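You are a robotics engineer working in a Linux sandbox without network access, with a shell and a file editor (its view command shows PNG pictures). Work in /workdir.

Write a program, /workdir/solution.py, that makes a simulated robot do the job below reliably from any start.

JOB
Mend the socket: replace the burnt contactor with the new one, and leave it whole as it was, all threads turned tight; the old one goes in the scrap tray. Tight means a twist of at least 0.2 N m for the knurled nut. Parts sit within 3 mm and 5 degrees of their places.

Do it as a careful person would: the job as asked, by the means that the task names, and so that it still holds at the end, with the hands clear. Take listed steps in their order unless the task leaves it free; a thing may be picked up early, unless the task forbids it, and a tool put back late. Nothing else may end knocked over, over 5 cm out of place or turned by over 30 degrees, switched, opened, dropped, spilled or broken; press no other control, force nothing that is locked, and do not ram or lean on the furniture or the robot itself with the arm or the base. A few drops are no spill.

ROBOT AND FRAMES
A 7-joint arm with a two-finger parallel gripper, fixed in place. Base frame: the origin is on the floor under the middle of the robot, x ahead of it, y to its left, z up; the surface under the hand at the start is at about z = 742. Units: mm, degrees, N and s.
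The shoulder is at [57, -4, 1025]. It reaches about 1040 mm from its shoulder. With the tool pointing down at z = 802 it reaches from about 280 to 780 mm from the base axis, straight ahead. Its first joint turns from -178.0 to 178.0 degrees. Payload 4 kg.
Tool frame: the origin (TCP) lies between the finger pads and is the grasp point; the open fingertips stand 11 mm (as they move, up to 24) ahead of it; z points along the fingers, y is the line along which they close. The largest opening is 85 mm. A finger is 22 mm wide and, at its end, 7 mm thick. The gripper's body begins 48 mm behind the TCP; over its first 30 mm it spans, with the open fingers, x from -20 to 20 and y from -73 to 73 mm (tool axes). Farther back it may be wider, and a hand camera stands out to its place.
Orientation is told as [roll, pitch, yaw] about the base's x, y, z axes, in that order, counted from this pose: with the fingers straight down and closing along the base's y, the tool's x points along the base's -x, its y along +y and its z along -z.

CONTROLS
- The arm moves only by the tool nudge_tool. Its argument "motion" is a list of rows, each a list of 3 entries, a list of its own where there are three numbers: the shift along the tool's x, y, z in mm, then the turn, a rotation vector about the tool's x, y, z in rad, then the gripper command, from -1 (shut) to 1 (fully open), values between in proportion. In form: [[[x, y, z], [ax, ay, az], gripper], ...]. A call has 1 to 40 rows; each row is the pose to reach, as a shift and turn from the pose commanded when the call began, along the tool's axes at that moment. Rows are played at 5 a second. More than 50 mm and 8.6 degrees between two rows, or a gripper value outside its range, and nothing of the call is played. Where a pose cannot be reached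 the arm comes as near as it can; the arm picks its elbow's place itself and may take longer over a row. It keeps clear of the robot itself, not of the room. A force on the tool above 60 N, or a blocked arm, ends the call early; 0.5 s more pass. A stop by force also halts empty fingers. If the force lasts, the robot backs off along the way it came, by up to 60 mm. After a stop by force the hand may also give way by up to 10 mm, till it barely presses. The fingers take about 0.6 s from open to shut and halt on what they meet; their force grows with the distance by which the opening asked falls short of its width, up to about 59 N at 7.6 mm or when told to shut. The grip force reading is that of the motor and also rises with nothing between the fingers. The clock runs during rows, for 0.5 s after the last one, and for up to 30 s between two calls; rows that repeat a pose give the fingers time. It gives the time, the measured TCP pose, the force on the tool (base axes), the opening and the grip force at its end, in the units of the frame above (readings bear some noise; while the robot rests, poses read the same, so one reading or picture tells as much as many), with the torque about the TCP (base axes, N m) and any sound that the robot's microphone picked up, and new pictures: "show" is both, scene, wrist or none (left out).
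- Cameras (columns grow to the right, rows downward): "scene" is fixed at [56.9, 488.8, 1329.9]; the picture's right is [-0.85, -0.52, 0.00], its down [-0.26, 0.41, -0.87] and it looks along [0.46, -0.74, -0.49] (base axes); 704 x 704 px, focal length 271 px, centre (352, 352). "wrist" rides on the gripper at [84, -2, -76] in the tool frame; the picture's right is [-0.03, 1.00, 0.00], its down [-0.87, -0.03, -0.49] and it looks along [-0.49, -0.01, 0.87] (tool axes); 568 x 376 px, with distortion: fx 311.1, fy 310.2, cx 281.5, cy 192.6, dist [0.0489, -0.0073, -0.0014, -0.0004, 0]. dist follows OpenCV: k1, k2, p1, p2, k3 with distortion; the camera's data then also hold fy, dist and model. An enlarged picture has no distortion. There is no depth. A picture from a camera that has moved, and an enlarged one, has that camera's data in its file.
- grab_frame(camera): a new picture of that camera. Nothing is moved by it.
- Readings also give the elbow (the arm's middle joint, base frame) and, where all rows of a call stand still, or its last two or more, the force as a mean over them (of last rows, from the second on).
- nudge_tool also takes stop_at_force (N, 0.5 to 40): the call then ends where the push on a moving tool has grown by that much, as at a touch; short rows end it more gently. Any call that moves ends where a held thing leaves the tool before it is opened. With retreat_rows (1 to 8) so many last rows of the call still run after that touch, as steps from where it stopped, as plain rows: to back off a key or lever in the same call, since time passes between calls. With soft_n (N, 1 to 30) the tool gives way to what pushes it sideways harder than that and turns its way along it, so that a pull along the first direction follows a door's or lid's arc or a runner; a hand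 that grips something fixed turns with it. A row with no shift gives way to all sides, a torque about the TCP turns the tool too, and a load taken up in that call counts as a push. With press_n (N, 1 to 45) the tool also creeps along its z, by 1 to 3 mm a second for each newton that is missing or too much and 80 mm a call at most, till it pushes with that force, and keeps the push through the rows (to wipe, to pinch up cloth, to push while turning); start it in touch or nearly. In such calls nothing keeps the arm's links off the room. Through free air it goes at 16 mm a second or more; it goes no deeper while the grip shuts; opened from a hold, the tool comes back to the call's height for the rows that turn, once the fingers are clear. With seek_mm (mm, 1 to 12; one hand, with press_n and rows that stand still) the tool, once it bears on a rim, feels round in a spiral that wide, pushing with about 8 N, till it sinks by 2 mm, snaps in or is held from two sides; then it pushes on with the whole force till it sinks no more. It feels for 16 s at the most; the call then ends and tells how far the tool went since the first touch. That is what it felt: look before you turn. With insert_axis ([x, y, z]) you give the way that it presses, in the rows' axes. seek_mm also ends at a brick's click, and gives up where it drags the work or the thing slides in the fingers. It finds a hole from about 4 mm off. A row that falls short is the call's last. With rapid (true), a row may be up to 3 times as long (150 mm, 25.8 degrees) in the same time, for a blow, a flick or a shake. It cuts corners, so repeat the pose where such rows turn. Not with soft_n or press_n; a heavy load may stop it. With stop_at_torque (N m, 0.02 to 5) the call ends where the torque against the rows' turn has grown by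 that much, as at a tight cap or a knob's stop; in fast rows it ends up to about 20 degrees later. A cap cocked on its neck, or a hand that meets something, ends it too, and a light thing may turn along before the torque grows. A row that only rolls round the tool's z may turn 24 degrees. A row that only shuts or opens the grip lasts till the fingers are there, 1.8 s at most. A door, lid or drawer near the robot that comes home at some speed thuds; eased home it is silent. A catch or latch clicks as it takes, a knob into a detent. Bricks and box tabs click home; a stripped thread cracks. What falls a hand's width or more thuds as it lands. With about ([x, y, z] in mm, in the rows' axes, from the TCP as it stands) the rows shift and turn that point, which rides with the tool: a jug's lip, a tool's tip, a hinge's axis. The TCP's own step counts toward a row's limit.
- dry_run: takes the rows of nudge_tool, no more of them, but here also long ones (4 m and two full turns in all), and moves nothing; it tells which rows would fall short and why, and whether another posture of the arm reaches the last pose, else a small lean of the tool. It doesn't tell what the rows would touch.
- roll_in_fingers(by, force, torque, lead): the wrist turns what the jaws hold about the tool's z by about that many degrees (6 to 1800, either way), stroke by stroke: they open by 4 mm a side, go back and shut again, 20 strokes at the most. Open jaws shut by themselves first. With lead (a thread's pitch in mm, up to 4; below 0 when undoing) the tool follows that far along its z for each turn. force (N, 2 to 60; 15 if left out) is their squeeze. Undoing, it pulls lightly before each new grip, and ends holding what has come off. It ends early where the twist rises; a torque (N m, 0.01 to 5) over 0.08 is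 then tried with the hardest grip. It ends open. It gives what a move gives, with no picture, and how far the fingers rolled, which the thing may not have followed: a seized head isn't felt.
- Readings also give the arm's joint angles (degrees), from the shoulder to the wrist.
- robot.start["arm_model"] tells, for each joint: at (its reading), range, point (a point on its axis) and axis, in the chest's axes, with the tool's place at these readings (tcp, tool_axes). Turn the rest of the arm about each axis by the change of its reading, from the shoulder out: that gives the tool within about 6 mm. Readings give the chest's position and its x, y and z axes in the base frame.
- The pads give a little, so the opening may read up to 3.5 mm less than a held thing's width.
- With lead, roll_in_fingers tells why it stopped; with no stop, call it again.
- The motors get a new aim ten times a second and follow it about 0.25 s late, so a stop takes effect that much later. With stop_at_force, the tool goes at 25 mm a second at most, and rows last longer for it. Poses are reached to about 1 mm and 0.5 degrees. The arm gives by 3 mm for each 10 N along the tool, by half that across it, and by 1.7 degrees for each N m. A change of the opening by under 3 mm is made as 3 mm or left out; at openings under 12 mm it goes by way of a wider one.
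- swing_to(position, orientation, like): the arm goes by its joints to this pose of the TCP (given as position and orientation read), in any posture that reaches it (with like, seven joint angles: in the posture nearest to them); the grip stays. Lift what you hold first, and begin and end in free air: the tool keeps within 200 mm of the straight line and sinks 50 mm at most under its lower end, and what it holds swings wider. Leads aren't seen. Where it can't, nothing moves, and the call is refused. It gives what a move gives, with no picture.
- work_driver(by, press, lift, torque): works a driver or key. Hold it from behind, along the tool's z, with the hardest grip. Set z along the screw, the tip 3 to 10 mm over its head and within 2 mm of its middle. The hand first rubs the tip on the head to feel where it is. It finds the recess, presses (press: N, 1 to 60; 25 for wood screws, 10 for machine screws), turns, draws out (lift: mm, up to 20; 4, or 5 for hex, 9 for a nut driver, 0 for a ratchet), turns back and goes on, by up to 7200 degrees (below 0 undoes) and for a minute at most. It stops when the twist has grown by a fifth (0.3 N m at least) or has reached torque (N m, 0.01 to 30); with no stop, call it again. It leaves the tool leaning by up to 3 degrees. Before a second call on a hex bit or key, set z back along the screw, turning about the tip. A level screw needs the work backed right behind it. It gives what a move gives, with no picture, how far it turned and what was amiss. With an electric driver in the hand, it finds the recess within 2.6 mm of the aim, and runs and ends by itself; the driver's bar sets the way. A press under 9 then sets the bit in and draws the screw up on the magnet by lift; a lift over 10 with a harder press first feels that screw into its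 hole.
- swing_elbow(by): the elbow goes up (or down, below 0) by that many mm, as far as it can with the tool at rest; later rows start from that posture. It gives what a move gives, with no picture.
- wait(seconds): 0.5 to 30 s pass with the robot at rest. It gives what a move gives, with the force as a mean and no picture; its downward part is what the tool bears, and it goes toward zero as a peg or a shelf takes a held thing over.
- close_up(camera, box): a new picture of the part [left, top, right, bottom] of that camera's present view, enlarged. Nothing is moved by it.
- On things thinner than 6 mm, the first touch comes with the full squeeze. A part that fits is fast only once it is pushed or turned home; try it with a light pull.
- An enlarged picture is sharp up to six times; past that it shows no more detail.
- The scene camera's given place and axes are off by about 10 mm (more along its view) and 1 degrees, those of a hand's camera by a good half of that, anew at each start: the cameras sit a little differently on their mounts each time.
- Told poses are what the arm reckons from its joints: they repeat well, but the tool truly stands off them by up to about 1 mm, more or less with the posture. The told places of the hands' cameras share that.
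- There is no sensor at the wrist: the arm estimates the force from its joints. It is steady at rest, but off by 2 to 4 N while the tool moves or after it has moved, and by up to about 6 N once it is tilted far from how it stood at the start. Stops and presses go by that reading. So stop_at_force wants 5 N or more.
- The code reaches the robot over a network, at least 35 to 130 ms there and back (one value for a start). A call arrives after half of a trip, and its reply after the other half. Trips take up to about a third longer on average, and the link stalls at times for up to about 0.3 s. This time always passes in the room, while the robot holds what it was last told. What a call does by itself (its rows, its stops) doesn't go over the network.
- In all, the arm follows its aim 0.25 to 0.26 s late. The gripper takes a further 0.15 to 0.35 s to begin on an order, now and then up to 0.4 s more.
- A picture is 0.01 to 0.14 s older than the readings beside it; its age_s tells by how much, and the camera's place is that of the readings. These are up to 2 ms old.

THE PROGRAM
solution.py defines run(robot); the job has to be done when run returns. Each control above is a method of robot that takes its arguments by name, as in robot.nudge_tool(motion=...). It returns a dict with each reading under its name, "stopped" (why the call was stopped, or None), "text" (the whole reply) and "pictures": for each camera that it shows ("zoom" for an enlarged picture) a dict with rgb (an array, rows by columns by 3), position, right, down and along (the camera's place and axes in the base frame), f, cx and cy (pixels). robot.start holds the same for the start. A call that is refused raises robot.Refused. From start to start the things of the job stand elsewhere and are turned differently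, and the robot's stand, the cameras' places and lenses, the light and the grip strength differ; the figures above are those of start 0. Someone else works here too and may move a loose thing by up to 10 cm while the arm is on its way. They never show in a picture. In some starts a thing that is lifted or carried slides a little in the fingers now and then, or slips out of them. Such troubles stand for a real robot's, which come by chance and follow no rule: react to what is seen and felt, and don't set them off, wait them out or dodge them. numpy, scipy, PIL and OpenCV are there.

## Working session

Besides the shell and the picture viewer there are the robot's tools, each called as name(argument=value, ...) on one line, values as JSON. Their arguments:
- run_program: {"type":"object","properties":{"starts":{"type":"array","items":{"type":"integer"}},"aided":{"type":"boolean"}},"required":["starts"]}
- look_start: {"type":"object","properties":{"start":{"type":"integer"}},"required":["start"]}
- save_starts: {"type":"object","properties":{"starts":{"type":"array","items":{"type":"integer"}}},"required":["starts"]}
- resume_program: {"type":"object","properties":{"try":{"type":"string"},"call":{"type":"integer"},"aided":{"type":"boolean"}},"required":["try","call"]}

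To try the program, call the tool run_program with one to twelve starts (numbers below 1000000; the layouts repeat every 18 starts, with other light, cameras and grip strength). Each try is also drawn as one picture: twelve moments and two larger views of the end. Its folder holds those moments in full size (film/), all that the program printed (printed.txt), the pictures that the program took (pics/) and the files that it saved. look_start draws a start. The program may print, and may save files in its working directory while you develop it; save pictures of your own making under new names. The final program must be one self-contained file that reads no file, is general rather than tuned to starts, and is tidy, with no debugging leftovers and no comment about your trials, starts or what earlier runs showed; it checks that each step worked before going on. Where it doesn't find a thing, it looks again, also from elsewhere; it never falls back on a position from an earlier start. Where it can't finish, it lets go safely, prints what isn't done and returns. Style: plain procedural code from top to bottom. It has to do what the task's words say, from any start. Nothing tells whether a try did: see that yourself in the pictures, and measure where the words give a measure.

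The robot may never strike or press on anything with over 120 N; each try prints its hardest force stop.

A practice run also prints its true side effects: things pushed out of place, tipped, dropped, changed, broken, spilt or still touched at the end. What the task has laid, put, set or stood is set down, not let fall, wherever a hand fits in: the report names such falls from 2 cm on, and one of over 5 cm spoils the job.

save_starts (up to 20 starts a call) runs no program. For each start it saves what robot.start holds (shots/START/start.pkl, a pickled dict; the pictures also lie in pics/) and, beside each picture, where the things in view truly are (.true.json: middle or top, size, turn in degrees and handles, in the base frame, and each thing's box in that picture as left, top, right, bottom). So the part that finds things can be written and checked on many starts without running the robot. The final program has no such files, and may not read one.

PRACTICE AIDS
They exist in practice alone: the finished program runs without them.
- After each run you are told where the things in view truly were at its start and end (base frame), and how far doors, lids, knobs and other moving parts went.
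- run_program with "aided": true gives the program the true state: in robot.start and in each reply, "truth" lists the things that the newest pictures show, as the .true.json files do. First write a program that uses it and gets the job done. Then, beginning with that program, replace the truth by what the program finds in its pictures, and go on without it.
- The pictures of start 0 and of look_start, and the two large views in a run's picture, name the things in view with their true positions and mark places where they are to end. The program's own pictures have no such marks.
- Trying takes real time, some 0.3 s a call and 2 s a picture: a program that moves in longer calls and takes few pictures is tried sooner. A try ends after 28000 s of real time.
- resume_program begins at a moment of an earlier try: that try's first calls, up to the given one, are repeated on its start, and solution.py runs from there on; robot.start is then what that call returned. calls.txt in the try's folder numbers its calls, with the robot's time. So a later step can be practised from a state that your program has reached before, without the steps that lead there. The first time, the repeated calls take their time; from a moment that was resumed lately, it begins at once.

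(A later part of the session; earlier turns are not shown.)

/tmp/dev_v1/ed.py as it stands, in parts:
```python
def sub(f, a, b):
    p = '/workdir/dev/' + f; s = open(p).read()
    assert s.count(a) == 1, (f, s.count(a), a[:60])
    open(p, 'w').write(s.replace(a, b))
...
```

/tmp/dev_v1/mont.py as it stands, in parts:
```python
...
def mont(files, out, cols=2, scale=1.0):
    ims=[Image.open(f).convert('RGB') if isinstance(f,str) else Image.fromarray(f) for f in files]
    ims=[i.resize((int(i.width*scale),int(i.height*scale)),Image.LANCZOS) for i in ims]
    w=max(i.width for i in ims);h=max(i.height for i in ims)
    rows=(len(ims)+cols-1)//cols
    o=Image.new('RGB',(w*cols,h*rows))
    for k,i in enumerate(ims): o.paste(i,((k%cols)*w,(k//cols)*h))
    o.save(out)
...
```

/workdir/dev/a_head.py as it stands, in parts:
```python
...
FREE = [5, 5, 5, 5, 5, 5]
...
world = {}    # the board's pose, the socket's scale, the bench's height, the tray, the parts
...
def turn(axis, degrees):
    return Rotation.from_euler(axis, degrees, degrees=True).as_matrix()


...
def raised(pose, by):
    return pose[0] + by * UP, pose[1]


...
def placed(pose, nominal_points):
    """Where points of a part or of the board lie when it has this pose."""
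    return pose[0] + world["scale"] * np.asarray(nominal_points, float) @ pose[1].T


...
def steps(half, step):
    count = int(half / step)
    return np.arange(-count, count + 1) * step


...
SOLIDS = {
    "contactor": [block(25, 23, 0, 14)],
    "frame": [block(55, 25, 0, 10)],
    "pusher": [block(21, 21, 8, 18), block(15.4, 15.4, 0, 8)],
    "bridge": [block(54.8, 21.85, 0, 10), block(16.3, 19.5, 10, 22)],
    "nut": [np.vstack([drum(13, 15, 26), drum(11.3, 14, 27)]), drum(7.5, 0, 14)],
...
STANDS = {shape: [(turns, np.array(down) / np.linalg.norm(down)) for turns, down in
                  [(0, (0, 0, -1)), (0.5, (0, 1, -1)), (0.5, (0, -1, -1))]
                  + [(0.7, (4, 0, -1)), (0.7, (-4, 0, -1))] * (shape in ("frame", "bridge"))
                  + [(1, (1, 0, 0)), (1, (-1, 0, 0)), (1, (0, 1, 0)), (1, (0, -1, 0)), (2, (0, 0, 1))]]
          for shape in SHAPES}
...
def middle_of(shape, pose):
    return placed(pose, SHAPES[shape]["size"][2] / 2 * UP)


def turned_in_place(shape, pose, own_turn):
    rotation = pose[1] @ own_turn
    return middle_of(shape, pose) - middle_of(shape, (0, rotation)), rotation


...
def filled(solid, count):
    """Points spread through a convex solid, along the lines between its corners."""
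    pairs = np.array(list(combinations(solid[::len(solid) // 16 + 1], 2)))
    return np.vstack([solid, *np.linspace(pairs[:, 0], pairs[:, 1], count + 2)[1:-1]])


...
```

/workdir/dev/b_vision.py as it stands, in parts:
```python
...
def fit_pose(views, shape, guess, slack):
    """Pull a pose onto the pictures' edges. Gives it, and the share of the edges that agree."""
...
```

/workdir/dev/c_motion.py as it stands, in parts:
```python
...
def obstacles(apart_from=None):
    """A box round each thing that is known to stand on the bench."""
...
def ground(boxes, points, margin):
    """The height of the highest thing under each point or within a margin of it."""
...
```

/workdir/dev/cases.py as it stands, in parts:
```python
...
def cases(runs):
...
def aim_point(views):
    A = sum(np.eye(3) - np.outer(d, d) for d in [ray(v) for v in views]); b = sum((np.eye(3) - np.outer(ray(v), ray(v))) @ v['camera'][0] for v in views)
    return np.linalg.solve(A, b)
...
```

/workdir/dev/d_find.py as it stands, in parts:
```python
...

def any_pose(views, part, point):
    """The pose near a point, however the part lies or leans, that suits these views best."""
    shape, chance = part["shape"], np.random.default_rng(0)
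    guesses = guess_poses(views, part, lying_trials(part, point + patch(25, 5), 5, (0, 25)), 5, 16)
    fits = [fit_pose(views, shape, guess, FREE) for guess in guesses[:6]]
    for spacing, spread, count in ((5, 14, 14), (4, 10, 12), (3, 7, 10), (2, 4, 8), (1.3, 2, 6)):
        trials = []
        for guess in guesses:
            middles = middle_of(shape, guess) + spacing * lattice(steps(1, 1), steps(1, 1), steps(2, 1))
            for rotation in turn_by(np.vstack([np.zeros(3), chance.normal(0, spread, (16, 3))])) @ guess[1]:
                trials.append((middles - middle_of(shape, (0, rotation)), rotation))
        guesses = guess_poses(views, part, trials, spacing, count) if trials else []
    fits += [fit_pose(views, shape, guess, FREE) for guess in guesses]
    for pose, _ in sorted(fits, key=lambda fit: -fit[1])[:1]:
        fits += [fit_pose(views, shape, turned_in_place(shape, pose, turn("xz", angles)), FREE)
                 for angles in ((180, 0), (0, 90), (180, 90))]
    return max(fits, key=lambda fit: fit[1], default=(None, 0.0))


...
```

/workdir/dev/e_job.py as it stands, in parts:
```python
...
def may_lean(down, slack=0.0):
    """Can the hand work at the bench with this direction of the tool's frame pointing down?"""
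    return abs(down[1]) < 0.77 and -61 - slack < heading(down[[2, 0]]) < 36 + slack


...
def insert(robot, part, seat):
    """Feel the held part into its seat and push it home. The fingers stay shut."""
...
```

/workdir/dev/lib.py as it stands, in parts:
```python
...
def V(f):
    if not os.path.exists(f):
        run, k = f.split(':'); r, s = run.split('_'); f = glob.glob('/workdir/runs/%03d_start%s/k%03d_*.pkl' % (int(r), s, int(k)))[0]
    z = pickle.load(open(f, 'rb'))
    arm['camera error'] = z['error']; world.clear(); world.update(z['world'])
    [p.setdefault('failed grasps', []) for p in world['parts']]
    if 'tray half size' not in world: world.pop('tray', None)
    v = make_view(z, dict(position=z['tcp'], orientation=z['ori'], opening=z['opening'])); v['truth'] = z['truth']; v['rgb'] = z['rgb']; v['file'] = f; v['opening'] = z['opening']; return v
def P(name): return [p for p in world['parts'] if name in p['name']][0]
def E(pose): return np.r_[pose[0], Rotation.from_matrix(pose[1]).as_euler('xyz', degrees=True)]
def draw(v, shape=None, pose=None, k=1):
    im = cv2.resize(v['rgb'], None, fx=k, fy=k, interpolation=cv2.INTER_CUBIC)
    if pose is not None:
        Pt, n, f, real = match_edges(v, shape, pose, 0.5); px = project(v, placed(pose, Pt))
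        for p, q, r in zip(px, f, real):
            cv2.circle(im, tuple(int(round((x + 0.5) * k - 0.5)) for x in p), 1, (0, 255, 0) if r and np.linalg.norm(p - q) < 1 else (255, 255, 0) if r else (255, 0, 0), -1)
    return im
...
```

```bash
cd /workdir/dev; cat e_job.py
```

```text
# ---------------------------------------------------------------- planning a grasp

def may_lean(down, slack=0.0):
    """Can the hand work at the bench with this direction of the tool's frame pointing down?"""
    return abs(down[1]) < 0.77 and -61 - slack < heading(down[[2, 0]]) < 36 + slack


def grasp_options(part):
    """Every way to close the fingers on a part as it lies, with a cost that leaves out its neighbours."""
    shape, options = part["shape"], []
    slants = {slant: turn("y", slant) for slant in range(-180, 180, 5)}
    for angle, (rank, (axes, width, spots)) in product(range(0, 360, SHAPES[shape]["repeat"]), enumerate(GRIPS[shape])):
        pose = part["pose"][0], part["pose"][1] @ turn("z", angle)
        for slant in slants:
            tool, down = axes @ slants[slant], -pose[1][2]
            stands = [stand for stand in STANDS if may_lean(stand[1] @ tool)] if may_lean(down @ tool) else []
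            if not stands:
                continue
            x, _, z = ((spots - SHAPES[shape]["size"][2] / 2 * UP) @ tool).T
            cover = ((np.abs(x[:, None] - x) < 11) & (np.abs(z[:, None] - z - 15) < 15.1)).sum(1)
            usable = cover >= 8
            for way in (down, stands[0][1]):
                usable &= spots @ way + np.abs(way @ tool) @ [11, width / 2 + 10, 0] < (corners(shape) @ way).max() - 1
            rotation = pose[1] @ tool
            costs = 1000 * stands[0][0] + 250 * (slant != 0) + 150 * (rank > 0) + 5 * np.abs(x) - 3 * cover
            costs = costs + lean(rotation @ TOOL_DOWN) - 20 * rotation[:, 1] @ world["board"][1][:, 1]
            held = width * world["scale"]
            points = placed(pose, spots) - tip_reach(held) * rotation[:, 2]
            options += [dict(cost=cost + 15 * (12 - spare), pose=(point, rotation), width=held, opening=held + spare,
                             square=slant == 0 and rank == 0)
                        for cost, point in zip(costs[usable], points[usable]) for spare in (12, 6)]
    return sorted(options, key=lambda option: option["cost"])


def plan_grasp(part):
    """The best grasp that the arm reaches and that has room. A square one suits the socket."""
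    boxes, hands, best, least = obstacles(part), {}, None, np.inf
    for option in grasp_options(part):
        if option["cost"] >= least:
            break
        pose, opening = option["pose"], option["opening"]
        if opening not in hands:
            hands[opening] = np.vstack([hand_points(opening), *finger_blocks(option["width"] + 2)])
        if in_reach(pose) and in_reach(backed(pose, 55)) and gap_under(boxes, pose, hands[opening], 0.7) > 0:
            cost = option["cost"] + 120 * (gap_under(boxes, pose, hands[opening], 3.5) < 0)
            cost += sum(200 for point, rotation in part["failed grasps"]
                        if flat_distance(point, pose[0]) < 10 and abs(rotation[:, 1] @ pose[1][:, 1]) > 0.8)
            if cost < least:
                best, least = option, cost
    return best


# ---------------------------------------------------------------- handling a part

def held_pose(part):
    return chain(hand_pose(), part["hold"])


def hand_for(part, pose):
    """The hand's pose that gives the held part this pose."""
    return chain(pose, inverse(part["hold"]))


def height_over(part, pose):
    return held_pose(part)[0][2] - pose[0][2]


def note_hold(part, pose):
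    """Note how a part sits in the fingers, counting its turn as near to theirs as its shape allows."""
    point, rotation = chain(inverse(hand_pose()), pose)
    angle = 90 - heading(rotation[1])
    spare = angle if part["shape"] == "nut" else angle - wrap(angle, SHAPES[part["shape"]]["repeat"])
    part.update(hold=(point, rotation @ turn("z", -spare)), pose=None)


def still_held(part):
    """Is the part in the fingers? If it has left them, note where."""
    if part["hold"] and not holding():
        part.update({"hold": None, "last seen": hand_pose()[0]})
    return part["hold"] is not None


def see_hold(robot, part, resting=False):
    """See how a part sits in the fingers, where it may have slid. False if it does not show there."""
    guess = held_pose(part)
    view = shoot(robot, placed(guess, corners(part["shape"])), 12)
    fit = fit_pose([view], part["shape"], guess, RESTING)
    if resting:
        fit = max(fit, best_pose(view, part, guess[0] + patch(4, 1), [guess[1]], 1, RESTING), key=lambda fit: fit[1])
    if fit[1] < 0.65 or np.linalg.norm(fit[0][0] - guess[0]) > (4.5 if resting else 0.5):
        points = guess[0] + lattice(steps(12, 1), [0], np.arange(-4, 12.1, 2)) @ view["tool"][1].T
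        rotations = [turn_by(angle * view["tool"][1][:, 1]) @ guess[1] for angle in steps(20, 4)]
        slid = best_pose(view, part, points, rotations, 1, FREE)
        fit = slid if slid[1] > max(fit[1] - 0.02, 0.6) else fit
    if fit[1] > 0.6:
        note_hold(part, fit[0])
    return fit[1] > 0.5


def lift_clear(robot):
    rise = passing_heights([arm["aim"]])[0] - arm["aim"][0][2]
    return move(robot, over(arm["aim"], rise), step=4) and holding()


def let_go(robot, part, pose):
    """Open the fingers a little and draw them clear of the part, which is left at this pose."""
    part.update(pose=pose, hold=None)
    grip(robot, arm["reply"]["opening"] + 10)
    move(robot, backed(arm["aim"], min(55, headroom(arm["aim"]))), step=10)


def take(robot, part, grasp):
    """Close the fingers on a part as planned and lift it clear. False if that failed."""
    lying = part["pose"]
    grip(robot, grasp["opening"])
    travel(robot, backed(grasp["pose"], 55))
    if not move(robot, grasp["pose"], step=5, stop_at_force=9):
        move(robot, backed(arm["aim"], 2))
    part["failed grasps"].append(grasp["pose"])
    if np.linalg.norm(hand_pose()[0] - grasp["pose"][0]) < 6:
        grip(robot, grasp["width"] - 10)
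        if abs(arm["reply"]["opening"] - grasp["width"]) < 4:
            part["failed grasps"].pop()
            note_hold(part, lying)
            if (see_hold(robot, part, resting=True) or not grasp["square"]) and lift_clear(robot):
                return True
            if holding():
                move(robot, grasp["pose"], step=4, stop_at_force=9)
            part.update(hold=None, pose=lying)
        grip(robot, grasp["opening"])
    move(robot, backed(arm["aim"], min(55, headroom(arm["aim"]))), step=10)
    return False


def pick(robot, part):
    """Find a part and take it squarely. If it lies awkwardly, first turn it and set it down again."""
    for _ in range(12):
        locate(robot, part)
        grasp = plan_grasp(part)
        if not grasp:
            raise GiveUp("the %s lies where the fingers cannot get at it" % part["name"])
        if take(robot, part, grasp):
            if grasp["square"]:
                return
            put_aside(robot, part)
    raise GiveUp("the %s could not be taken" % part["name"])


def carry(robot, part, pose):
    """Bring the held part to a pose in free air. False if it was lost on the way."""
    if still_held(part):
        travel(robot, hand_for(part, raised(pose, 8)))
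    if still_held(part):
        see_hold(robot, part)
        move(robot, hand_for(part, pose), step=10)
    return still_held(part)


def set_down(robot, part, pose):
    """Lower the held part till it touches, and let go if that is at the expected height."""
    if move(robot, hand_for(part, raised(pose, 4)), step=5, stop_at_force=8):
        move(robot, hand_for(part, raised(pose, -6)), step=1.5, stop_at_force=6)
    if not still_held(part) or height_over(part, pose) > 4.5:
        return False
    let_go(robot, part, pose)
    return True


def parking_poses(part):
    """For each free spot the best pose for the held part, as near upright as the hold allows."""
    boxes, hand, poses = obstacles(), hand_points(arm["reply"]["opening"] + 10), []
    for rank, spot in enumerate(free_spots(part)):
        options = []
        for (turns, down), angle in product(STANDS, steps(180, 30)):
            if may_lean(part["hold"][1] @ down, 10):
                rotation = world["board"][1] @ upright(angle) @ turn_onto(part["hold"][1] @ down, UP)
                pose = stood_on(part["shape"], spot, rotation @ part["hold"][1])
                tool = hand_for(part, pose)
                if in_reach(tool) and in_reach(raised(tool, 45)):
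                    cost = 1000 * turns + 20 * rank + abs(angle) - 200 * min(gap_under(boxes, tool, hand, 5), 0)
                    options.append((cost, pose))
        poses += sorted(options, key=lambda option: option[0])[:1]
    return [pose for _, pose in sorted(poses, key=lambda option: option[0])]


def put_aside(robot, part):
    """Set the held part down on the first spot of the mat that proves free. False if it was lost."""
    for pose in parking_poses(part):
        if carry(robot, part, raised(pose, 28)) and set_down(robot, part, pose):
            return True
        if not still_held(part):
            return False
    raise GiveUp("there is no free room on the mat for the " + part["name"])


def take_off(robot, part):
    """Take a part and lay it on the mat."""
    look_over_mat(robot)
    for _ in range(6):
        pick(robot, part)
        if put_aside(robot, part):
            return
    raise GiveUp("the %s kept slipping from the fingers" % part["name"])


def tray_pose(part):
    """The held part's pose on the tray's floor, with the fingers opening along the tray."""
    middle, rotation = world["tray"]
    along = rotation @ upright(90) @ part["hold"][1]
    poses = [(middle + TRAY_FLOOR * UP, turn("z", heading(along[:, 0]) + angle)) for angle in (0, 180)]
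    pose = max(poses, key=lambda pose: abs(wrist_angle(hand_for(part, pose)) - 180))
    wrist = wrist_angle(hand_for(part, pose))
    pose = pose[0], turn("z", np.clip(wrist, *WRIST_RANGE) - wrist) @ pose[1]
    while headroom(hand_for(part, pose)) < 70 and lean(pose[1]) < 25:
        pose = stood_on(part["shape"], middle + TRAY_FLOOR * UP, turn_by(turn("z", bearing(middle)) @ [0, -2, 0]) @ pose[1])
    return pose


def scrap(robot, part):
    """Take a part, set it down in the scrap tray, and see that it lies there."""
    for _ in range(6):
        find_tray(robot)
        pick(robot, part)
        pose = tray_pose(part)
        if carry(robot, part, raised(pose, 36)) and tray_in_place(robot, part) and set_down(robot, part, pose):
            grip(robot, 85)
            if not see_part(robot, part, (world["tray"][0] + TRAY_FLOOR * UP, pose[1])):
                locate(robot, part)
            if inside_tray(middle_of(part["shape"], part["pose"])) > 20:
                return
        if still_held(part):
            put_aside(robot, part)
    raise GiveUp("the %s could not be set into the tray" % part["name"])


def insert(robot, part, seat):
    """Feel the held part into its seat and push it home. The fingers stay shut."""
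    depth = SHAPES[part["shape"]]["depth"] * world["scale"]
    for attempt, offset in enumerate(FEELING):
        pose = chain(seat, (np.array([*offset, 0.0]), np.eye(3)))
        if not carry(robot, part, raised(pose, depth + 4)):
            return False
        move(robot, hand_for(part, raised(pose, depth - 6)), step=1, stop_at_force=6)
        for force in (7, 20, 40):
            entered = depth - min(3.5, depth / 2)
            if not still_held(part) or height_over(part, pose) > (entered if force < 30 or attempt > 3 else min(entered, 10)):
                break
            move(robot, hand_for(part, raised(pose, -2 - 0.35 * force)), step=2.5, stop_at_force=force)
            if still_held(part) and height_over(part, pose) < 2:
                ease(robot)
                return True
        if not still_held(part):
            return False
        move(robot, hand_for(part, raised(pose, depth + 12)), step=4)
    return False


def sits_home(part):
    point, rotation = chain(inverse(home(part)), part["pose"])
    skew = wrap(heading(rotation[:, 0]), SHAPES[part["shape"]]["repeat"])
    return np.linalg.norm(point) < 2.8 and lean(rotation) < 3 and abs(skew) < 4


def refit(robot, part, guide=None):
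    """Put a part into the socket and see that it sits there. It follows the part that guides it."""
    seat = home(part)
    if guide:
        seat = at_height(guide["pose"][0], seat[0][2]), seat[1]
    for _ in range(8):
        pick(robot, part)
        if insert(robot, part, seat):
            let_go(robot, part, seat)
            grip(robot, 85)
            if not see_part(robot, part, seat):
                locate(robot, part)
            if sits_home(part):
                return
        elif still_held(part):
            put_aside(robot, part)
    raise GiveUp("the %s would not go into its seat" % part["name"])


# ---------------------------------------------------------------- the nuts

def nut_width():
    return SHAPES["nut"]["size"][1] * world["scale"]


def on_stud(nut, height):
    """Note that a nut is on its stud, this far over its seat."""
    nut.update(height=height, pose=raised(home(nut), height * world["scale"]), hold=None)


def round_nut(nut, wrist):
    """The hand's pose on the head of a nut that is on its stud."""
    point = nut["pose"][0] + (NUT_HEAD * world["scale"] + tip_reach(nut_width())) * UP
    return point, upright(bearing(point) + wrist)


def leave_nut(robot):
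    grip(robot, nut_width() + 9)
    move(robot, over((arm["aim"][0], upright(bearing(arm["aim"][0]) + wrist_angle(arm["aim"]))), 25))


def gauge_nut(robot, nut):
    """See how high a nut stands on its stud, from the line of sight to the hole in its top."""
    for wrist in (250, 160, 70):
        travel(robot, over(round_nut(nut, wrist), 30))
        grip(robot, 60)
        top = placed(nut["pose"], [0, 0, SHAPES["nut"]["size"][2]])
        view = shoot(robot, top[None], 25)
        for hole in find_discs(view, top, 8, 3 * world["scale"], -1):
            sight = hole - view["camera"][0]
            nearest = hole + sight * ((top - hole)[:2] @ sight[:2]) / (sight[:2] @ sight[:2])
            if flat_distance(nearest, top) < 1.5:
                on_stud(nut, nut["height"] + (nearest[2] - top[2]) / world["scale"])
                return
    raise GiveUp("the %s does not show upright on its stud" % nut["name"])


def turn_nut(robot, nut, first, last, pull=0.0, swivel=24.0, **options):
    """Grip a nut hard at one wrist angle and turn it to another. False if the twist stopped it."""
    grip(robot, nut_width() + 9)
    if np.linalg.norm(arm["aim"][0] - round_nut(nut, first)[0]) > 8:
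        travel(robot, over(round_nut(nut, np.clip(wrist_angle(arm["aim"]), *STROKE)), 22))
        if not move(robot, round_nut(nut, wrist_angle(arm["aim"])), step=5, stop_at_force=10):
            raise GiveUp("the fingers met something beside the " + nut["name"])
    move(robot, round_nut(nut, first), swivel=24)
    grip(robot, 0)
    if not holding():
        raise GiveUp("the fingers did not meet the " + nut["name"])
    before = nut["height"]
    on_stud(nut, min(before + PITCH * (last - first) / 360, THREAD_LENGTH))
    if move(robot, raised(round_nut(nut, last), pull), swivel=swivel, **options):
        return True
    on_stud(nut, min(before + PITCH * (wrist_angle(hand_pose()) - first) / 360, THREAD_LENGTH))
    return False


def comes_off(robot):
    """Pull lightly on the gripped nut: does the hand follow?"""
    start = at_height(arm["aim"][0], hand_pose()[0][2]), arm["aim"][1]
    move(robot, raised(start, 4), step=2)
    if hand_pose()[0][2] > start[0][2] + 2.4:
        return True
    move(robot, start)
    return False


def undo_nut(robot, nut):
    """Screw a nut off its stud and stand it on the mat."""
    look_over_mat(robot)
    for _ in range(3):
        gauge_nut(robot, nut)
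        for _ in range(int((THREAD_LENGTH - nut["height"]) / PITCH * 360 / np.ptp(STROKE)) + 4):
            near_end = nut["height"] > THREAD_LENGTH - 2.2 * PITCH
            turn_nut(robot, nut, *STROKE, pull=2.0 * near_end)
            if near_end and hand_pose()[0][2] > arm["aim"][0][2] - 1.4 and comes_off(robot):
                note_hold(nut, raised(nut["pose"], hand_pose()[0][2] - round_nut(nut, 0)[0][2]))
                lift_clear(robot)
                if not (still_held(nut) and put_aside(robot, nut)):
                    take_off(robot, nut)
                return
        leave_nut(robot)
    raise GiveUp("the %s would not come off" % nut["name"])


def start_nut(robot, nut):
    """Set a nut on its stud and turn it till the thread holds it."""
    for _ in range(8):
        pick(robot, nut)
        if insert(robot, nut, raised(home(nut), THREAD_LENGTH * world["scale"])):
            axis, start = home(nut)[0], arm["aim"]
            angles = np.arange(8, wrist_angle(start) - STROKE[0], 8)
            play(robot, [(axis + turn("z", -angle) @ (start[0] - axis) - (1.5 + PITCH * angle / 360) * UP,
                          turn("z", -angle) @ start[1]) for angle in angles])
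            ease(robot)
            if still_held(nut) and not comes_off(robot):
                on_stud(nut, THREAD_LENGTH - PITCH * angles[-1] / 360)
                leave_nut(robot)
                gauge_nut(robot, nut)
                return
        if still_held(nut) and lift_clear(robot):
            put_aside(robot, nut)
        still_held(nut)
    raise GiveUp("the %s would not take the thread" % nut["name"])


def run_down(robot, nut):
    """Screw a nut down to just short of its seat, so that it cannot tip the bridge."""
    for _ in range(4):
        while nut["height"] > 1.0:
            degrees = min(np.ptp(STROKE), (nut["height"] - 0.7) / PITCH * 360)
            if not turn_nut(robot, nut, STROKE[1], STROKE[1] - degrees, stop_at_torque=FULL_TWIST):
                break
        leave_nut(robot)
        gauge_nut(robot, nut)
        if nut["height"] < 1.3:
            return
    raise GiveUp("the %s sticks %.1f mm over its seat" % (nut["name"], nut["height"]))


def twist_borne(robot, nut):
    """Turn a nut slowly for one stroke. Gives its twist, read as the change when the fingers open."""
    turned = turn_nut(robot, nut, 300, 180, swivel=6, stop_at_torque=FULL_TWIST)
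    twist = arm["reply"]["moment"][2]
    grip(robot, nut_width() + 9)
    twist -= arm["reply"]["moment"][2]
    leave_nut(robot)
    return twist if turned else FULL_TWIST


def tighten(robot, nuts):
    """Bring the nuts down evenly, till each has twice borne the twist that makes it tight."""
    for _ in range(30):
        nut = min(nuts, key=lambda nut: (nut["proofs"], -nut["height"]))
        if nut["proofs"] == 2:
            break
        twist = twist_borne(robot, nut)
        nut["proofs"] = 0 if twist < TIGHT / 3 else nut["proofs"] + (twist >= TIGHT)
    else:
        raise GiveUp("the %s was not felt to bear %.1f N m" % (nut["name"], TIGHT))
    for nut in nuts:
        gauge_nut(robot, nut)
        if abs(nut["height"]) > 2.5:
            raise GiveUp("the %s is tight %.1f mm off its seat" % (nut["name"], nut["height"]))


# ---------------------------------------------------------------- the job

def new_part(name, shape, x=0.0, burnt=False):
    part = dict(name=name, shape=shape, x=x, burnt=burnt, pose=None, hold=None, height=0.0, proofs=0)
    part["failed grasps"] = []
    world["parts"].append(part)
    return part


def take_stock(robot, spare):
    """Note the socket's parts as in their seats, and find the spare beside the board."""
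    for part in world["parts"]:
        if part is not spare:
            part["pose"] = home(part)
    spare["last seen"] = placed(world["board"], [130, -140, 0])
    locate(robot, spare)


def withdraw(robot):
    """Set down whatever is still held, open the fingers and raise the hand clear."""
    if any(still_held(part) for part in world["parts"]):
        move(robot, raised(arm["aim"], world["bench"] - arm["aim"][0][2]), step=4, stop_at_force=8)
    if holding():
        grip(robot, arm["reply"]["opening"] + 10)
    move(robot, over(arm["aim"], BENCH_ABOUT + 230 - arm["aim"][0][2]))


def run(robot):
    wake(robot)
    left = new_part("left nut", "nut", x=-STUD_X)
    right = new_part("right nut", "nut", x=STUD_X)
    bridge = new_part("finned bridge", "bridge")
    pusher = new_part("pusher block", "pusher")
    frame = new_part("guide frame", "frame")
    burnt = new_part("burnt contactor", "contactor", burnt=True)
    spare = new_part("new contactor", "contactor")
    to_do = [
        ("find the socket", find_socket),
        ("find the new contactor", take_stock, spare),
        ("find the scrap tray", find_tray),
        ("undo the left nut", undo_nut, left),
        ("undo the right nut", undo_nut, right),
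        ("take off the bridge", take_off, bridge),
        ("take off the pusher block", take_off, pusher),
        ("take off the guide frame", take_off, frame),
        ("put the burnt contactor in the scrap tray", scrap, burnt),
        ("fit the new contactor", refit, spare),
        ("refit the guide frame", refit, frame),
        ("refit the pusher block", refit, pusher, frame),
        ("refit the bridge", refit, bridge),
        ("start the left nut", start_nut, left),
        ("start the right nut", start_nut, right),
        ("run the right nut down", run_down, right),
        ("run the left nut down", run_down, left),
        ("tighten the nuts", tighten, [left, right]),
    ]
    try:
        while to_do:
            _, step, *things = to_do[0]
            step(robot, *things)
            to_do.pop(0)
    except (GiveUp, robot.Refused) as trouble:
        print("Stopped: %s. Not done: %s." % (trouble, "; ".join(entry[0] for entry in to_do)))
    withdraw(robot)
```

```bash
cd /workdir/dev; cat build.sh z_dev.py chaos.py S L C lib.py ed.py cases.py t11.py t9.py resume.py
```

```text
#!/bin/bash
cd /workdir/dev
python3 - "$@" <<'PY'
import sys
files = ['a_head.py','b_vision.py','c_motion.py','d_find.py','e_job.py'] + ([] if 'final' in sys.argv else ['z_dev.py']) + [a for a in sys.argv[1:] if a.endswith('.py')]
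open('../solution.py','w').write('\n\n\n'.join(open(f).read().strip('\n') for f in files) + '\n')
PY
python3 -c "import ast;ast.parse(open('/workdir/solution.py').read())" && wc -l /workdir/solution.py
# ---------------------------------------------------------------- DEV instrumentation
import pickle, traceback, inspect, time as _time
import warnings; warnings.filterwarnings("ignore", "Gimbal")
np.set_printoptions(suppress=True, linewidth=250, precision=1)
D = dict(n=0, depth=0, calls=0, truth=[], last={})
def log(*a):
    with open('log.txt', 'a') as f: print('%6.1f #%d' % (arm.get('reply', {}).get('clock', 0), D['calls']), ' ' * D['depth'], *a, file=f)
_STD = ('clock','position','orientation','wrist_force','moment','opening','finger_force','chest','elbow','joint','mean force')
def fmt(x):
    if isinstance(x, dict) and 'square' in x: return 'cost %.0f sq %s op %.0f %s' % (x['cost'], x['square'], x['opening'], fmt(x['pose']))
    if isinstance(x, dict): return x.get('name', 'view')
    if isinstance(x, tuple) and len(x) == 2 and getattr(x[1], 'shape', None) == (3, 3):
        R = x[1] @ TOOL_DOWN if x[1][2, 2] < -0.3 else x[1]
        return '<%s %s%s>' % (x[0], 'T' if x[1][2, 2] < -0.3 else '', Rotation.from_matrix(R).as_euler('xyz', degrees=True))
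    if isinstance(x, (tuple, list)): return '(' + ', '.join(fmt(v) for v in x[:6]) + ')'
    if isinstance(x, np.ndarray): return str(x) if x.size < 16 else 'arr%s' % (x.shape,)
    if isinstance(x, float): return '%.2f' % x
    return '' if isinstance(x, Spy) else str(x)
class Spy:
    def __init__(self, robot): self.r = robot; self.start = robot.start; self.Refused = robot.Refused
    def __getattr__(self, name):
        def call(**kw):
            with open('states.pkl', 'ab') as f: pickle.dump((D['calls'], {k: v for k, v in arm.items() if k != 'reply'}, {k: v for k, v in world.items() if k != 'mat' or v is not D.get('mat')}), f)
            D['mat'] = world.get('mat')
            r = ('chaos' in globals() and chaos(self.r, name, kw)) or getattr(self.r, name)(**kw); D['calls'] += 1
            if name == 'close_up':
                z = dict(r['pictures']['zoom']); D['n'] += 1
                tag = [f.function for f in inspect.stack()[2:8] if f.function not in ('w', 'shoot', 'survey')][0]
                z.update(tcp=arm['reply']['position'], ori=arm['reply']['orientation'], opening=arm['reply']['opening'], truth=r.get('truth'), error=arm['camera error'], world={k: v for k, v in world.items() if k != 'mat'}); D['truth'] = r.get('truth')
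                pickle.dump(z, open('k%03d_%s.pkl' % (D['n'], tag), 'wb'))
                ch = []
                for t in r.get('truth') or []:
                    k = str((t['name'], t.get('centre', t.get('top')), t.get('foot_top_z', [0])[0], t.get('yaw'), t.get('tilt'))).replace('.0', '')
                    if k not in D['last'] and t['name'] != 'scrap': ch.append(k)
                    D['last'][k] = 1
                log('PIC k%03d_%s' % (D['n'], tag), *ch)
            elif 'position' in r:
                extra = ' | '.join(l for l in r['text'].split('\n') if not l.startswith(_STD))
                extra = extra.replace("the force on the tool changed by as much as was asked; the commanded pose now lies on the row's line, as far along as the tool got", 'TOUCH')
                log('.', name[:5], len(kw.get('motion', [])), {k[5:]: v for k, v in kw.items() if k.startswith('stop')} or '', r['position'], r['orientation'], 'F', r['wrist_force'], 'Mz', r['moment'][2], 'op', r['opening'], r['finger_force'], 'J3,7', [int(r['joint angles'][j]) for j in (2, 6)], extra)
            return r
        return call
def _wrap(name, quiet=False):
    f = globals()[name]
    def w(*a, **k):
        if not quiet: log('>', name, *[fmt(x) for x in a])
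        D['depth'] += 1; t0 = _time.process_time()
        try: r = f(*a, **k)
        finally: D['depth'] -= 1
        part = [x for x in a if isinstance(x, dict) and 'name' in x]
        state = ' '.join('%s=%s' % (key, fmt(part[0][key])) for key in (['hold'] if part[0]['hold'] else ['pose', 'height'] if part[0]['shape'] == 'nut' else ['pose'])) if part else ''
        log('<', name, fmt(r) if r is not None else '', state, 'cpu %.0f' % (_time.process_time() - t0) if quiet and _time.process_time() - t0 > 1.5 else '')
        return r
    globals()[name] = w
for _n in 'find_socket find_tray locate undo_nut take_off scrap refit start_nut run_down tighten pick insert put_aside withdraw'.split():
    if _n in globals(): _wrap(_n)
for _n in 'best_pose tray_in_place fit_socket see_tray sightings any_pose plan_grasp take see_part see_hold set_down gauge_nut twist_borne turn_nut comes_off sits_home height_over'.split():
    if _n in globals(): _wrap(_n, True)
_run = run
def run(robot):
    spy = Spy(robot)
    try:
        _run(spy)
        if 'after' in globals(): after(spy)
    except Exception:
        log(traceback.format_exc()); print(traceback.format_exc()[-400:])
    log('END')
CH = dict(rate=0.010, toss=0.5)
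def chaos(r, name, kw):
    if 'rng' not in CH: CH['rng'] = np.random.default_rng(int(r.start['pictures']['wrist']['rgb'].sum()))
    rng = CH['rng']; held = [p for p in world['parts'] if p['hold']]
    if name != 'nudge_tool' or not held or len(kw['motion']) < 4 or kw.get('stop_at_force', 8) != 8 or any(f.function == 'withdraw' for f in inspect.stack()) or inspect.stack()[3].function == 'start_nut': return
    rows = kw['motion']
    if rng.random() > CH['rate'] * len(rows): return
    k = int(rng.integers(2, len(rows))); g = rows[0][2]; wide = min(1, (arm['reply']['opening'] + 14) / 42.5 - 1)
    def go(m): D['calls'] += 1; return r.nudge_tool(motion=m)
    toss = rng.random() < CH['toss'] and arm['aim'][1][2, 2] < -0.95 and len(rows) > 11
    if toss:
        go(rows[:max(k, len(rows) * 2 // 3)])
        v = np.radians(rng.uniform(35, 55)) * (hand_pose()[1].T @ turn('z', bearing(hand_pose()[0]) + rng.choice([0, 180])) @ [1, 0, 0])
        up = [0, 0, -50.0]
        go([[[0, 0, -25.0], [0, 0, 0], g]] + [[up, (v * min(i, 7) / 7).tolist(), g if i < 7 else 1] for i in range(11)] + [[up, (v * i / 7).tolist(), 1] for i in range(6, -1, -1)])
    else:
        go(rows[:k] + [[a, b, wide] for a, b, _ in (rows + [rows[-1]] * 3)[k:k + 3]])
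    reply = dict(r.nudge_tool(motion=[[[0, 0, 0], [0, 0, 0], g]]))
    if reply['opening'] > arm['opening'] + 2.5:
        go([[[0, 0, 0], [0, 0, 0], wide]]); go([[[0, 0, -20], [0, 0, 0], wide], [[0, 0, -40], [0, 0, 0], wide]]); reply = dict(go([[[0, 0, 0], [0, 0, 0], g]]))
    reply['stopped'] = 'the held thing left the tool'; log('CHAOS', 'toss' if toss else 'drop', held[0]['name'])
    return reply
#!/usr/bin/env python3
"""S run [starts] : one-line event summary per try"""
import sys, re, glob
import numpy as np
for d in sorted(glob.glob('/workdir/runs/%03d_start*' % int(sys.argv[1])), key=lambda d: int(d.split('start')[1])):
    if len(sys.argv) > 2 and d.split('start')[1] not in sys.argv[2:]: continue
    out = []; held = ''; tries = 0
    for l in open(d + '/log.txt'):
        m = re.match(r' *([\d.]+) #\d+ +(.*)', l)
        if not m: continue
        t, x = '%.0f' % float(m[1]), m[2]
        m = re.match(r'> (pick|undo_nut) +(\w+)', x)
        if m: held = m[2]
        if x.startswith('> insert'): tries = 0
        if x.startswith('< see_hold'): tries += 1
        if x.startswith('< insert') and tries > 1: out.append('%s:ins-%s-x%d' % (t, held, tries))
        if x.startswith('CHAOS'): out.append('| %s:%s-%s' % (t, x.split()[1], held))
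        elif 'left the tool' in x and 'stopped in' in x: out.append('| %s:SLIP-%s' % (t, held))
        elif x.startswith('< any_pose'):
            m = re.search(r'T?\[([^\]]*)\]>, ([\d.]+)', x)
            if m:
                a = np.radians([float(v) for v in m[1].split()]); le = np.degrees(np.arccos(np.cos(a[0]) * np.cos(a[1])))
                out.append('%.0f°q%s' % (180 - le if m[0][0] == 'T' else le, m[2][1:] if m[2][0] == '0' else '1'))
            else: out.append('none')
        elif x.startswith('< sightings'): out.append('S%d' % x.split('pose=')[0].count('['))
        elif re.match(r'< (take|see_hold|see_part|set_down|tray_in_place|see_tray|sits_home) False', x): out.append('%s:!%s' % (t, x.split()[1]))
        elif x.startswith('< plan_grasp  pose'): out.append(t + ':!plan')
        elif 'Traceback' in x: out.append('CRASH')
        elif 'blocked' in x or 'fell short' in x or 'above 60' in x: out.append(t + ':BLOCK')
    print(d.split('start')[1], ':', ' '.join(out)[:700], open(d + '/printed.txt').read().split('Stopped')[-1][:70] if 'Stopped' in open(d + '/printed.txt').read() else 'OK')
#!/usr/bin/env python3
import sys, re
r, s = sys.argv[1].split('_'); t0 = float(sys.argv[2]) if len(sys.argv) > 2 else 0; t1 = float(sys.argv[3]) if len(sys.argv) > 3 else 1e9
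pat = sys.argv[4] if len(sys.argv) > 4 else ''
for l in open('/workdir/runs/%03d_start%s/log.txt' % (int(r), s)):
    m = re.match(r' *([\d.]+) #\d+', l)
    if m and not t0 <= float(m.group(1)) <= t1: continue
    l = re.sub(r' +', ' ', l).strip().replace('[ ', '[').replace(', ', ',').replace('-0. ', '0 ').replace(' 0. ', ' 0 ')
    if pat == 'q':
        if ' . ' in l or 'best_pose' in l or 'locate' in l: continue
    elif not re.search(pat, l): continue
    l = re.sub(r'(put_aside \D*|free_spots )\(.*', r'\1', l)
    if 'best_pose' in l or 'height_over' in l: l = re.sub(r' (pose|hold)=.*', '', l)
    print(l[:210])
#!/bin/bash
/workdir/dev/L "$@" | sed -E 's/ J3,7 \[[-0-9,]+\]//; s/ Mz [-0-9.]+//; s/#[0-9]+ //; s/\. nudge//; s/stopped in //; s/\{.at_force.: /{/' | cut -c1-165
import pickle, glob, time, sys, os
for _f in ['a_head.py','b_vision.py','c_motion.py','d_find.py','e_job.py']: exec(compile(open('/workdir/dev/' + _f).read(), _f, 'exec'))
sys.path.insert(0, '/workdir/dev')
from mont import mont
np.set_printoptions(suppress=True, linewidth=200, precision=2)
def V(f):
    if not os.path.exists(f):
        run, k = f.split(':'); r, s = run.split('_'); f = glob.glob('/workdir/runs/%03d_start%s/k%03d_*.pkl' % (int(r), s, int(k)))[0]
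    z = pickle.load(open(f, 'rb'))
    arm['camera error'] = z['error']; world.clear(); world.update(z['world'])
    [p.setdefault('failed grasps', []) for p in world['parts']]
    if 'tray half size' not in world: world.pop('tray', None)
    v = make_view(z, dict(position=z['tcp'], orientation=z['ori'], opening=z['opening'])); v['truth'] = z['truth']; v['rgb'] = z['rgb']; v['file'] = f; v['opening'] = z['opening']; return v
def P(name): return [p for p in world['parts'] if name in p['name']][0]
def E(pose): return np.r_[pose[0], Rotation.from_matrix(pose[1]).as_euler('xyz', degrees=True)]
def draw(v, shape=None, pose=None, k=1):
    im = cv2.resize(v['rgb'], None, fx=k, fy=k, interpolation=cv2.INTER_CUBIC)
    if pose is not None:
        Pt, n, f, real = match_edges(v, shape, pose, 0.5); px = project(v, placed(pose, Pt))
        for p, q, r in zip(px, f, real):
            cv2.circle(im, tuple(int(round((x + 0.5) * k - 0.5)) for x in p), 1, (0, 255, 0) if r and np.linalg.norm(p - q) < 1 else (255, 255, 0) if r else (255, 0, 0), -1)
    return im
if __name__ == '__main__':
    mont([draw(V(f)) for f in sys.argv[3:]], '/tmp/m.png', int(sys.argv[1]), float(sys.argv[2]))
def sub(f, a, b):
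    p = '/workdir/dev/' + f; s = open(p).read()
    assert s.count(a) == 1, (f, s.count(a), a[:60])
    open(p, 'w').write(s.replace(a, b))
def func(f, name, new):
    import re
    p = '/workdir/dev/' + f; s = open(p).read()
    m = re.search(r'^def %s\(.*?(?=\n\n\n|\n*\Z)' % name, s, re.S | re.M); assert m, name
    s = s[:m.start()] + new.strip('\n') + s[m.end():]
    open(p, 'w').write(re.sub(r'\n{4,}', '\n\n\n', s))
exec(open('/workdir/dev/lib.py').read().split("if __name__")[0])
import re, warnings; warnings.filterwarnings('ignore')
TN = {'left nut': 'knurled nut', 'right nut': 'knurled nut', 'new contactor': 'contactor'}
def cases(runs):
    for d in [d for r in runs for d in sorted(glob.glob('/workdir/runs/%03d_start*' % r))]:
        tag = '%d_%s' % (int(d.split('/')[-1][:3]), d.split('start')[1]); pics = []; name = None
        for l in open(d + '/log.txt'):
            m = re.search(r'> (?:locate|undo_nut|refit|scrap) +(\w+ \w+)', l)
            if m: name = m[1]
            m = re.search(r'PIC k(\d+)', l)
            if m: pics.append('%s:%d' % (tag, int(m[1])))
            if '< sightings' in l: yield 'survey', name, pics[-1:]
            if '< any_pose' in l: yield 'round', name, pics[-3:]
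            if '< see_part' in l: yield 'part', name, pics[-1:]
            if '< see_hold' in l: yield 'hold', name, pics[-1:]
def truths(v, name): return [t for t in v['truth'] or [] if t['name'] == TN.get(name, name)]
def aim_point(views):
    A = sum(np.eye(3) - np.outer(d, d) for d in [ray(v) for v in views]); b = sum((np.eye(3) - np.outer(ray(v), ray(v))) @ v['camera'][0] for v in views)
    return np.linalg.solve(A, b)
def ray(v):
    d = on_level(v, [284, 188], world['bench'])[0] - v['camera'][0]; return d / np.linalg.norm(d)
exec(open('/workdir/dev/cases.py').read())
from multiprocessing import Pool
kinds = sys.argv[1].split(',')
def one(c):
    kind, name, pics = c
    views = [V(p) for p in pics]; v = views[-1]; part = P(name); ts = truths(v, name) or truths(views[0], name)
    if kind == 'survey':
        place = on_level(v, [284, 188], world['bench'])[0]
        ts = [t for t in ts if np.abs(np.array(t['centre']) - place)[:2].max() < 150 and not is_another(part, stood_on(part['shape'], np.array(t['centre']), np.eye(3)))]
        s = sightings(v, part, place)
        hit = [i for i, p in enumerate(s) for t in ts if flat_distance(p, np.array(t['centre'])) < 20]
        return 'ok' if hit[:1] == [0] or (not ts and not s) else '%s %s n=%d rank=%s true=%s' % (pics[0], name, len(s), hit, [t['tilt'] for t in ts])
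    if kind == 'round':
        point = aim_point(views); pose, q = any_pose(views, part, point)
        ts = [t for t in ts if flat_distance(np.array(t['centre']), point) < 30]
        if not ts: return 'ok' if q < 0.5 else '%s %s FALSE %.2f' % (pics[0], name, q)
        if pose is None: return '%s %s NONE' % (pics[0], name)
        t = ts[0]; d = np.linalg.norm(middle_of(part['shape'], pose) - t['centre']); dl = abs(lean(pose[1]) - t['tilt'])
        if part['shape'] == 'frame': dl = min(dl, abs(180 - lean(pose[1]) - t['tilt']))
        return 'ok' if d < 2 and dl < 3 and q > 0.7 else '%s %s q %.2f d %.1f lean %.0f/%d' % (pics[0], name, q, d, lean(pose[1]), t['tilt'])
cs = [c for c in cases([int(r) for r in sys.argv[2:]]) if c[0] in kinds]
cv2.setNumThreads(1)
with Pool(2) as p: res = p.map(one, cs, 1)
print(res.count('ok'), 'ok of', len(res)); print('\n'.join(r for r in res if r != 'ok'))
exec(open('/workdir/dev/lib.py').read().split("if __name__")[0])
v = V('10_13:11'); survey = lambda *a: v; look_over_mat(None)
for p in world['parts']:
    t = time.time(); g = plan_grasp(p)
    p['pose'] = None
for name in ('left', 'bridge', 'frame', 'pusher', 'new'):
  for R in (turn('x', 180), turn('x', 90), turn('y', 90)):
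    res = []
    for yaw in (0, 50, 100, 200, 270):
        p = P(name); p['pose'] = stood_on(p['shape'], placed(world['board'], [0, -170, -22]), world['board'][1] @ turn('z', yaw) @ R)
        t = time.time(); g = plan_grasp(p); res.append(g and '%4d l%2d %.1fs' % (g['cost'], lean(g['pose'][1] @ TOOL_DOWN), time.time() - t))
        if g:
            arm['reply'] = dict(opening=g['width']); p['hold'] = chain(inverse(g['pose']), p['pose']); p['pose'] = None
            hand_pose = lambda: g['pose']; note_hold(p, chain(g['pose'], p['hold']))
            q = parking_poses(p); res[-1] += '>%3d' % round(lean(q[0][1])) if q else '> - '; p['hold'] = None
    p['pose'] = None
    print(name, E((0 * UP, R))[3:], res)
"""resume.py try call codefile : builds solution.py that restores the state at that call and runs resumed(robot)"""
import sys, pickle, base64, subprocess, glob, os
r, s = sys.argv[1].split('_'); d = '/workdir/runs/%03d_start%s' % (int(r), s); call = int(sys.argv[2])
f = open(d + '/states.pkl', 'rb')
mat = None
while True:
    n, a, w = pickle.load(f)
    if 'mat' in w: mat = w['mat']
    if n == call: break
if mat: w['mat'] = (mat[0].astype('float32'), mat[1])
code = sys.argv[3]
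if os.path.exists(code): code = open(code).read()
open('/workdir/dev/_resume.py', 'w').write('''
import base64
def P(name): return [p for p in world['parts'] if name in p['name']][0]
def _run(robot):
    a, w = pickle.loads(__import__('lzma').decompress(base64.b64decode(%r))); arm.update(a); world.update(w); arm['reply'] = robot.start; D['calls'] = %d
%s
''' % (base64.b64encode(__import__('lzma').compress(pickle.dumps((a, w)))), call, ''.join('    ' + l + '\n' for l in code.split('\n'))))
subprocess.run(['/workdir/dev/build.sh', '_resume.py'])
```

```bash
cd /workdir/dev; cat > /tmp/e.py <<'EOF'
import sys; sys.path.insert(0, '/workdir/dev')
from ed import *
sub('e_job.py', 'for stand in STANDS if', 'for stand in STANDS[shape] if')
sub('e_job.py', 'product(STANDS, steps(180, 30))', 'product(STANDS[part["shape"]], steps(180, 30))')
sub('e_job.py', 'may_lean(part["hold"][1] @ down, 10)', 'may_lean(part["hold"][1] @ down, 16)')
sub('d_find.py', '''def any_pose(views''', '''def gap_to_rest(part, pose):
    """How far a part in this pose would hover over everything, or (below 0) sink into the bench."""
    points = np.vstack([filled(placed(pose, solid), 5) for solid in SOLIDS[part["shape"]]])
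    hover = (points[:, 2] - ground(obstacles(part), points, 2)).min()
    return max(hover, 0) + min(points[:, 2].min() - world["bench"], 0)


def any_pose(views''')
sub('d_find.py', '''        fits += [fit_pose(views, shape, turned_in_place(shape, pose, turn("xz", angles)), FREE)
                 for angles in ((180, 0), (0, 90), (180, 90))]
    return max(fits, key=lambda fit: fit[1], default=(None, 0.0))''', '''        for angles in ((180, 0), (0, 90), (180, 90)):
            twin = turned_in_place(shape, pose, turn("xz", angles))
            fits.append(fit_pose(views, shape, raised(twin, -gap_to_rest(part, twin)), FREE))
    fits = [(pose, quality - 0.05 * max(abs(gap_to_rest(part, pose)) - 2.5, 0)) for pose, quality in fits]
    return max(fits, key=lambda fit: fit[1], default=(None, 0.0))''')
EOF
python3 /tmp/e.py; python3 t9.py; (time python3 t11.py round 12 15) 2>&1 | tail -40
```

```text
left [180.   0.   0.] ['1233 l29 0.1s> 90', '1233 l29 0.1s> 90', '1233 l29 0.1s> 90', '1223 l30 0.1s> 90', '1233 l29 0.1s> 90']
left [90.  0.  0.] [' 218 l33 0.0s>  0', ' 287 l41 0.0s>  0', ' 224 l29 0.0s>  0', ' 197 l30 0.0s>  0', ' 184 l29 0.0s>  0']
left [-0. 90.  0.] [' 224 l29 0.0s>  0', ' 214 l54 0.0s>  0', ' 200 l29 0.0s>  0', ' 185 l30 0.0s>  0', ' 218 l33 0.0s>  0']
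bridge [180.   0.   0.] ['1182 l29 0.0s> 76', '1186 l60 0.0s> 76', '1199 l29 0.0s> 76', '1180 l60 0.0s> 76', '1202 l29 0.0s> 76']
bridge [90.  0.  0.] [' 708 l 0 0.0s> 45', ' 715 l 0 0.0s> 45', ' 724 l 0 0.0s> 45', ' 709 l 0 0.0s> 45', ' 728 l 0 0.0s> 45']
bridge [-0. 90.  0.] [' 390 l54 0.0s>  0', ' 262 l54 0.0s>  0', ' 832 l 4 0.1s> 76', ' 294 l54 0.0s>  0', ' 835 l 4 0.0s> 76']
frame [180.   0.   0.] ['1247 l34 0.0s> 76', '1254 l34 0.0s> 76', '1431 l34 0.0s> 76', '1248 l35 0.0s> 76', '1418 l34 0.0s> 76']
frame [90.  0.  0.] [' 708 l 0 0.0s> 45', ' 715 l 0 0.0s> 45', ' 724 l 0 0.0s> 45', ' 709 l 0 0.0s> 45', ' 728 l 0 0.0s> 45']
frame [-0. 90.  0.] [' 372 l54 0.0s>  0', ' 263 l54 0.0s>  0', ' 829 l 0 0.0s> 76', ' 294 l54 0.0s>  0', ' 832 l 0 0.0s> 76']
pusher [180.   0.   0.] ['1230 l29 0.0s> 90', '1235 l30 0.0s> 90', '1231 l30 0.0s> 90', '1231 l30 0.0s> 90', '1230 l29 0.0s> 90']
pusher [90.  0.  0.] ['1132 l 0 0.0s> 90', '1117 l 0 0.0s> 90', ' 222 l29 0.0s>  0', ' 195 l30 0.0s>  0', ' 182 l29 0.0s>  0']
pusher [-0. 90.  0.] [' 222 l29 0.0s>  0', ' 212 l54 0.0s>  0', ' 199 l29 0.0s>  0', ' 183 l30 0.0s>  0', '1132 l 0 0.0s> 90']
new [180.   0.   0.] ['1212 l29 0.0s> 90', '1219 l29 0.0s> 90', '1228 l29 0.0s> 90', '1213 l30 0.0s> 90', '1232 l29 0.0s> 90']
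new [90.  0.  0.] [' 756 l 0 0.0s> 45', ' 754 l10 0.0s> 45', ' 397 l29 0.0s>  0', ' 370 l30 0.0s>  0', ' 357 l29 0.0s>  0']
new [-0. 90.  0.] [' 241 l29 0.0s>  0', ' 228 l59 0.0s>  0', ' 217 l29 0.0s>  0', ' 202 l30 0.0s>  0', '1106 l 0 0.0s> 90']
66 ok of 86
12_14:10 new contactor q 0.67 d 0.5 lean 6/6
12_14:19 left nut q 0.70 d 1.3 lean 0/0
12_8:10 new contactor q 0.99 d 2.0 lean 0/0
15_0:23 finned bridge FALSE 0.93
15_0:27 finned bridge FALSE 0.91
15_0:76 burnt contactor FALSE 0.82
15_13:67 guide frame FALSE 0.97
15_3:33 guide frame FALSE 0.95
15_3:57 burnt contactor FALSE 0.93
15_3:62 burnt contactor FALSE 0.95
15_3:67 burnt contactor FALSE 0.91
15_3:77 burnt contactor FALSE 0.98
15_3:82 burnt contactor FALSE 0.96
15_3:87 burnt contactor FALSE 0.97
15_3:97 burnt contactor FALSE 0.91
15_5:19 left nut FALSE 0.86
15_5:23 left nut FALSE 0.83
15_6:46 pusher block q 0.61 d 0.7 lean 90/90
15_7:67 pusher block q 0.90 d 7.7 lean 179/0
15_9:45 burnt contactor FALSE 0.74

real	2m55.910s
user	5m44.796s
sys	0m3.099s<sys>:0: UserWarning: Gimbal lock detected. Setting third angle to zero since it is not possible to uniquely determine all angles.
```

```bash
cd /workdir/dev; cat > t12.py <<'EOF'
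exec(open('/workdir/dev/cases.py').read())
ims = []
for tag, k, name in (('15_7', 67, 'pusher'), ('15_0', 23, 'bridge'), ('15_9', 45, 'burnt'), ('15_6', 46, 'pusher')):
    views = [V('%s:%d' % (tag, k + i)) for i in range(3)]; part = P(name); point = aim_point(views)
    pose, q = any_pose(views, part, point)
    print(tag, k, 'aim', point, 'fit', middle_of(part['shape'], pose), E(pose)[3:], q, 'gap', gap_to_rest(part, pose), 'bench', world['bench'])
    print([(t['name'], t.get('centre'), t.get('tilt')) for v in views for t in v['truth'] if name in t['name'] ])
    ims += [draw(v, part['shape'], pose) for v in views]
mont(ims, '/tmp/m.png', 3, 0.8)
EOF
python3 t12.py
```

```text
15_7 67 aim [433.9  400.91 739.09] fit [432.82 400.43 749.67] [-179.75   -0.59   19.33] 0.8953846153846153 gap 0 bench 732.0554784188986
[('pusher block', [432.0, 401.0, 742.0], 0), ('pusher block', [432.0, 401.0, 742.0], 0), ('pusher block', [432.0, 401.0, 742.0], 0)]
15_0 23 aim [498.3  280.18 754.4 ] fit [497.92 280.42 753.2 ] [179.88   0.08  75.15] 0.9276595744680851 gap -0.49147448424662343 bench 741.8970568662571
[]
15_9 45 aim [728.93 -54.69 769.82] fit [767.83 -62.57 752.49] [  0.2   -0.73 -21.08] 0.7403189066059226 gap 0 bench 741.8660790125259
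[('burnt contactor', [768.0, -63.0, 754.0], 0), ('burnt contactor', [768.0, -63.0, 754.0], 0), ('burnt contactor', [768.0, -63.0, 754.0], 0)]
15_6 46 aim [288.19 327.47 767.85] fit [288.15 327.16 768.69] [-173.68  -89.52  150.77] 0.6143250688705234 gap 0.36001544346095216 bench 748.14969079999
[('pusher block', [288.0, 327.0, 768.0], 90), ('pusher block', [288.0, 327.0, 768.0], 90), ('pusher block', [288.0, 327.0, 768.0], 90)]
```

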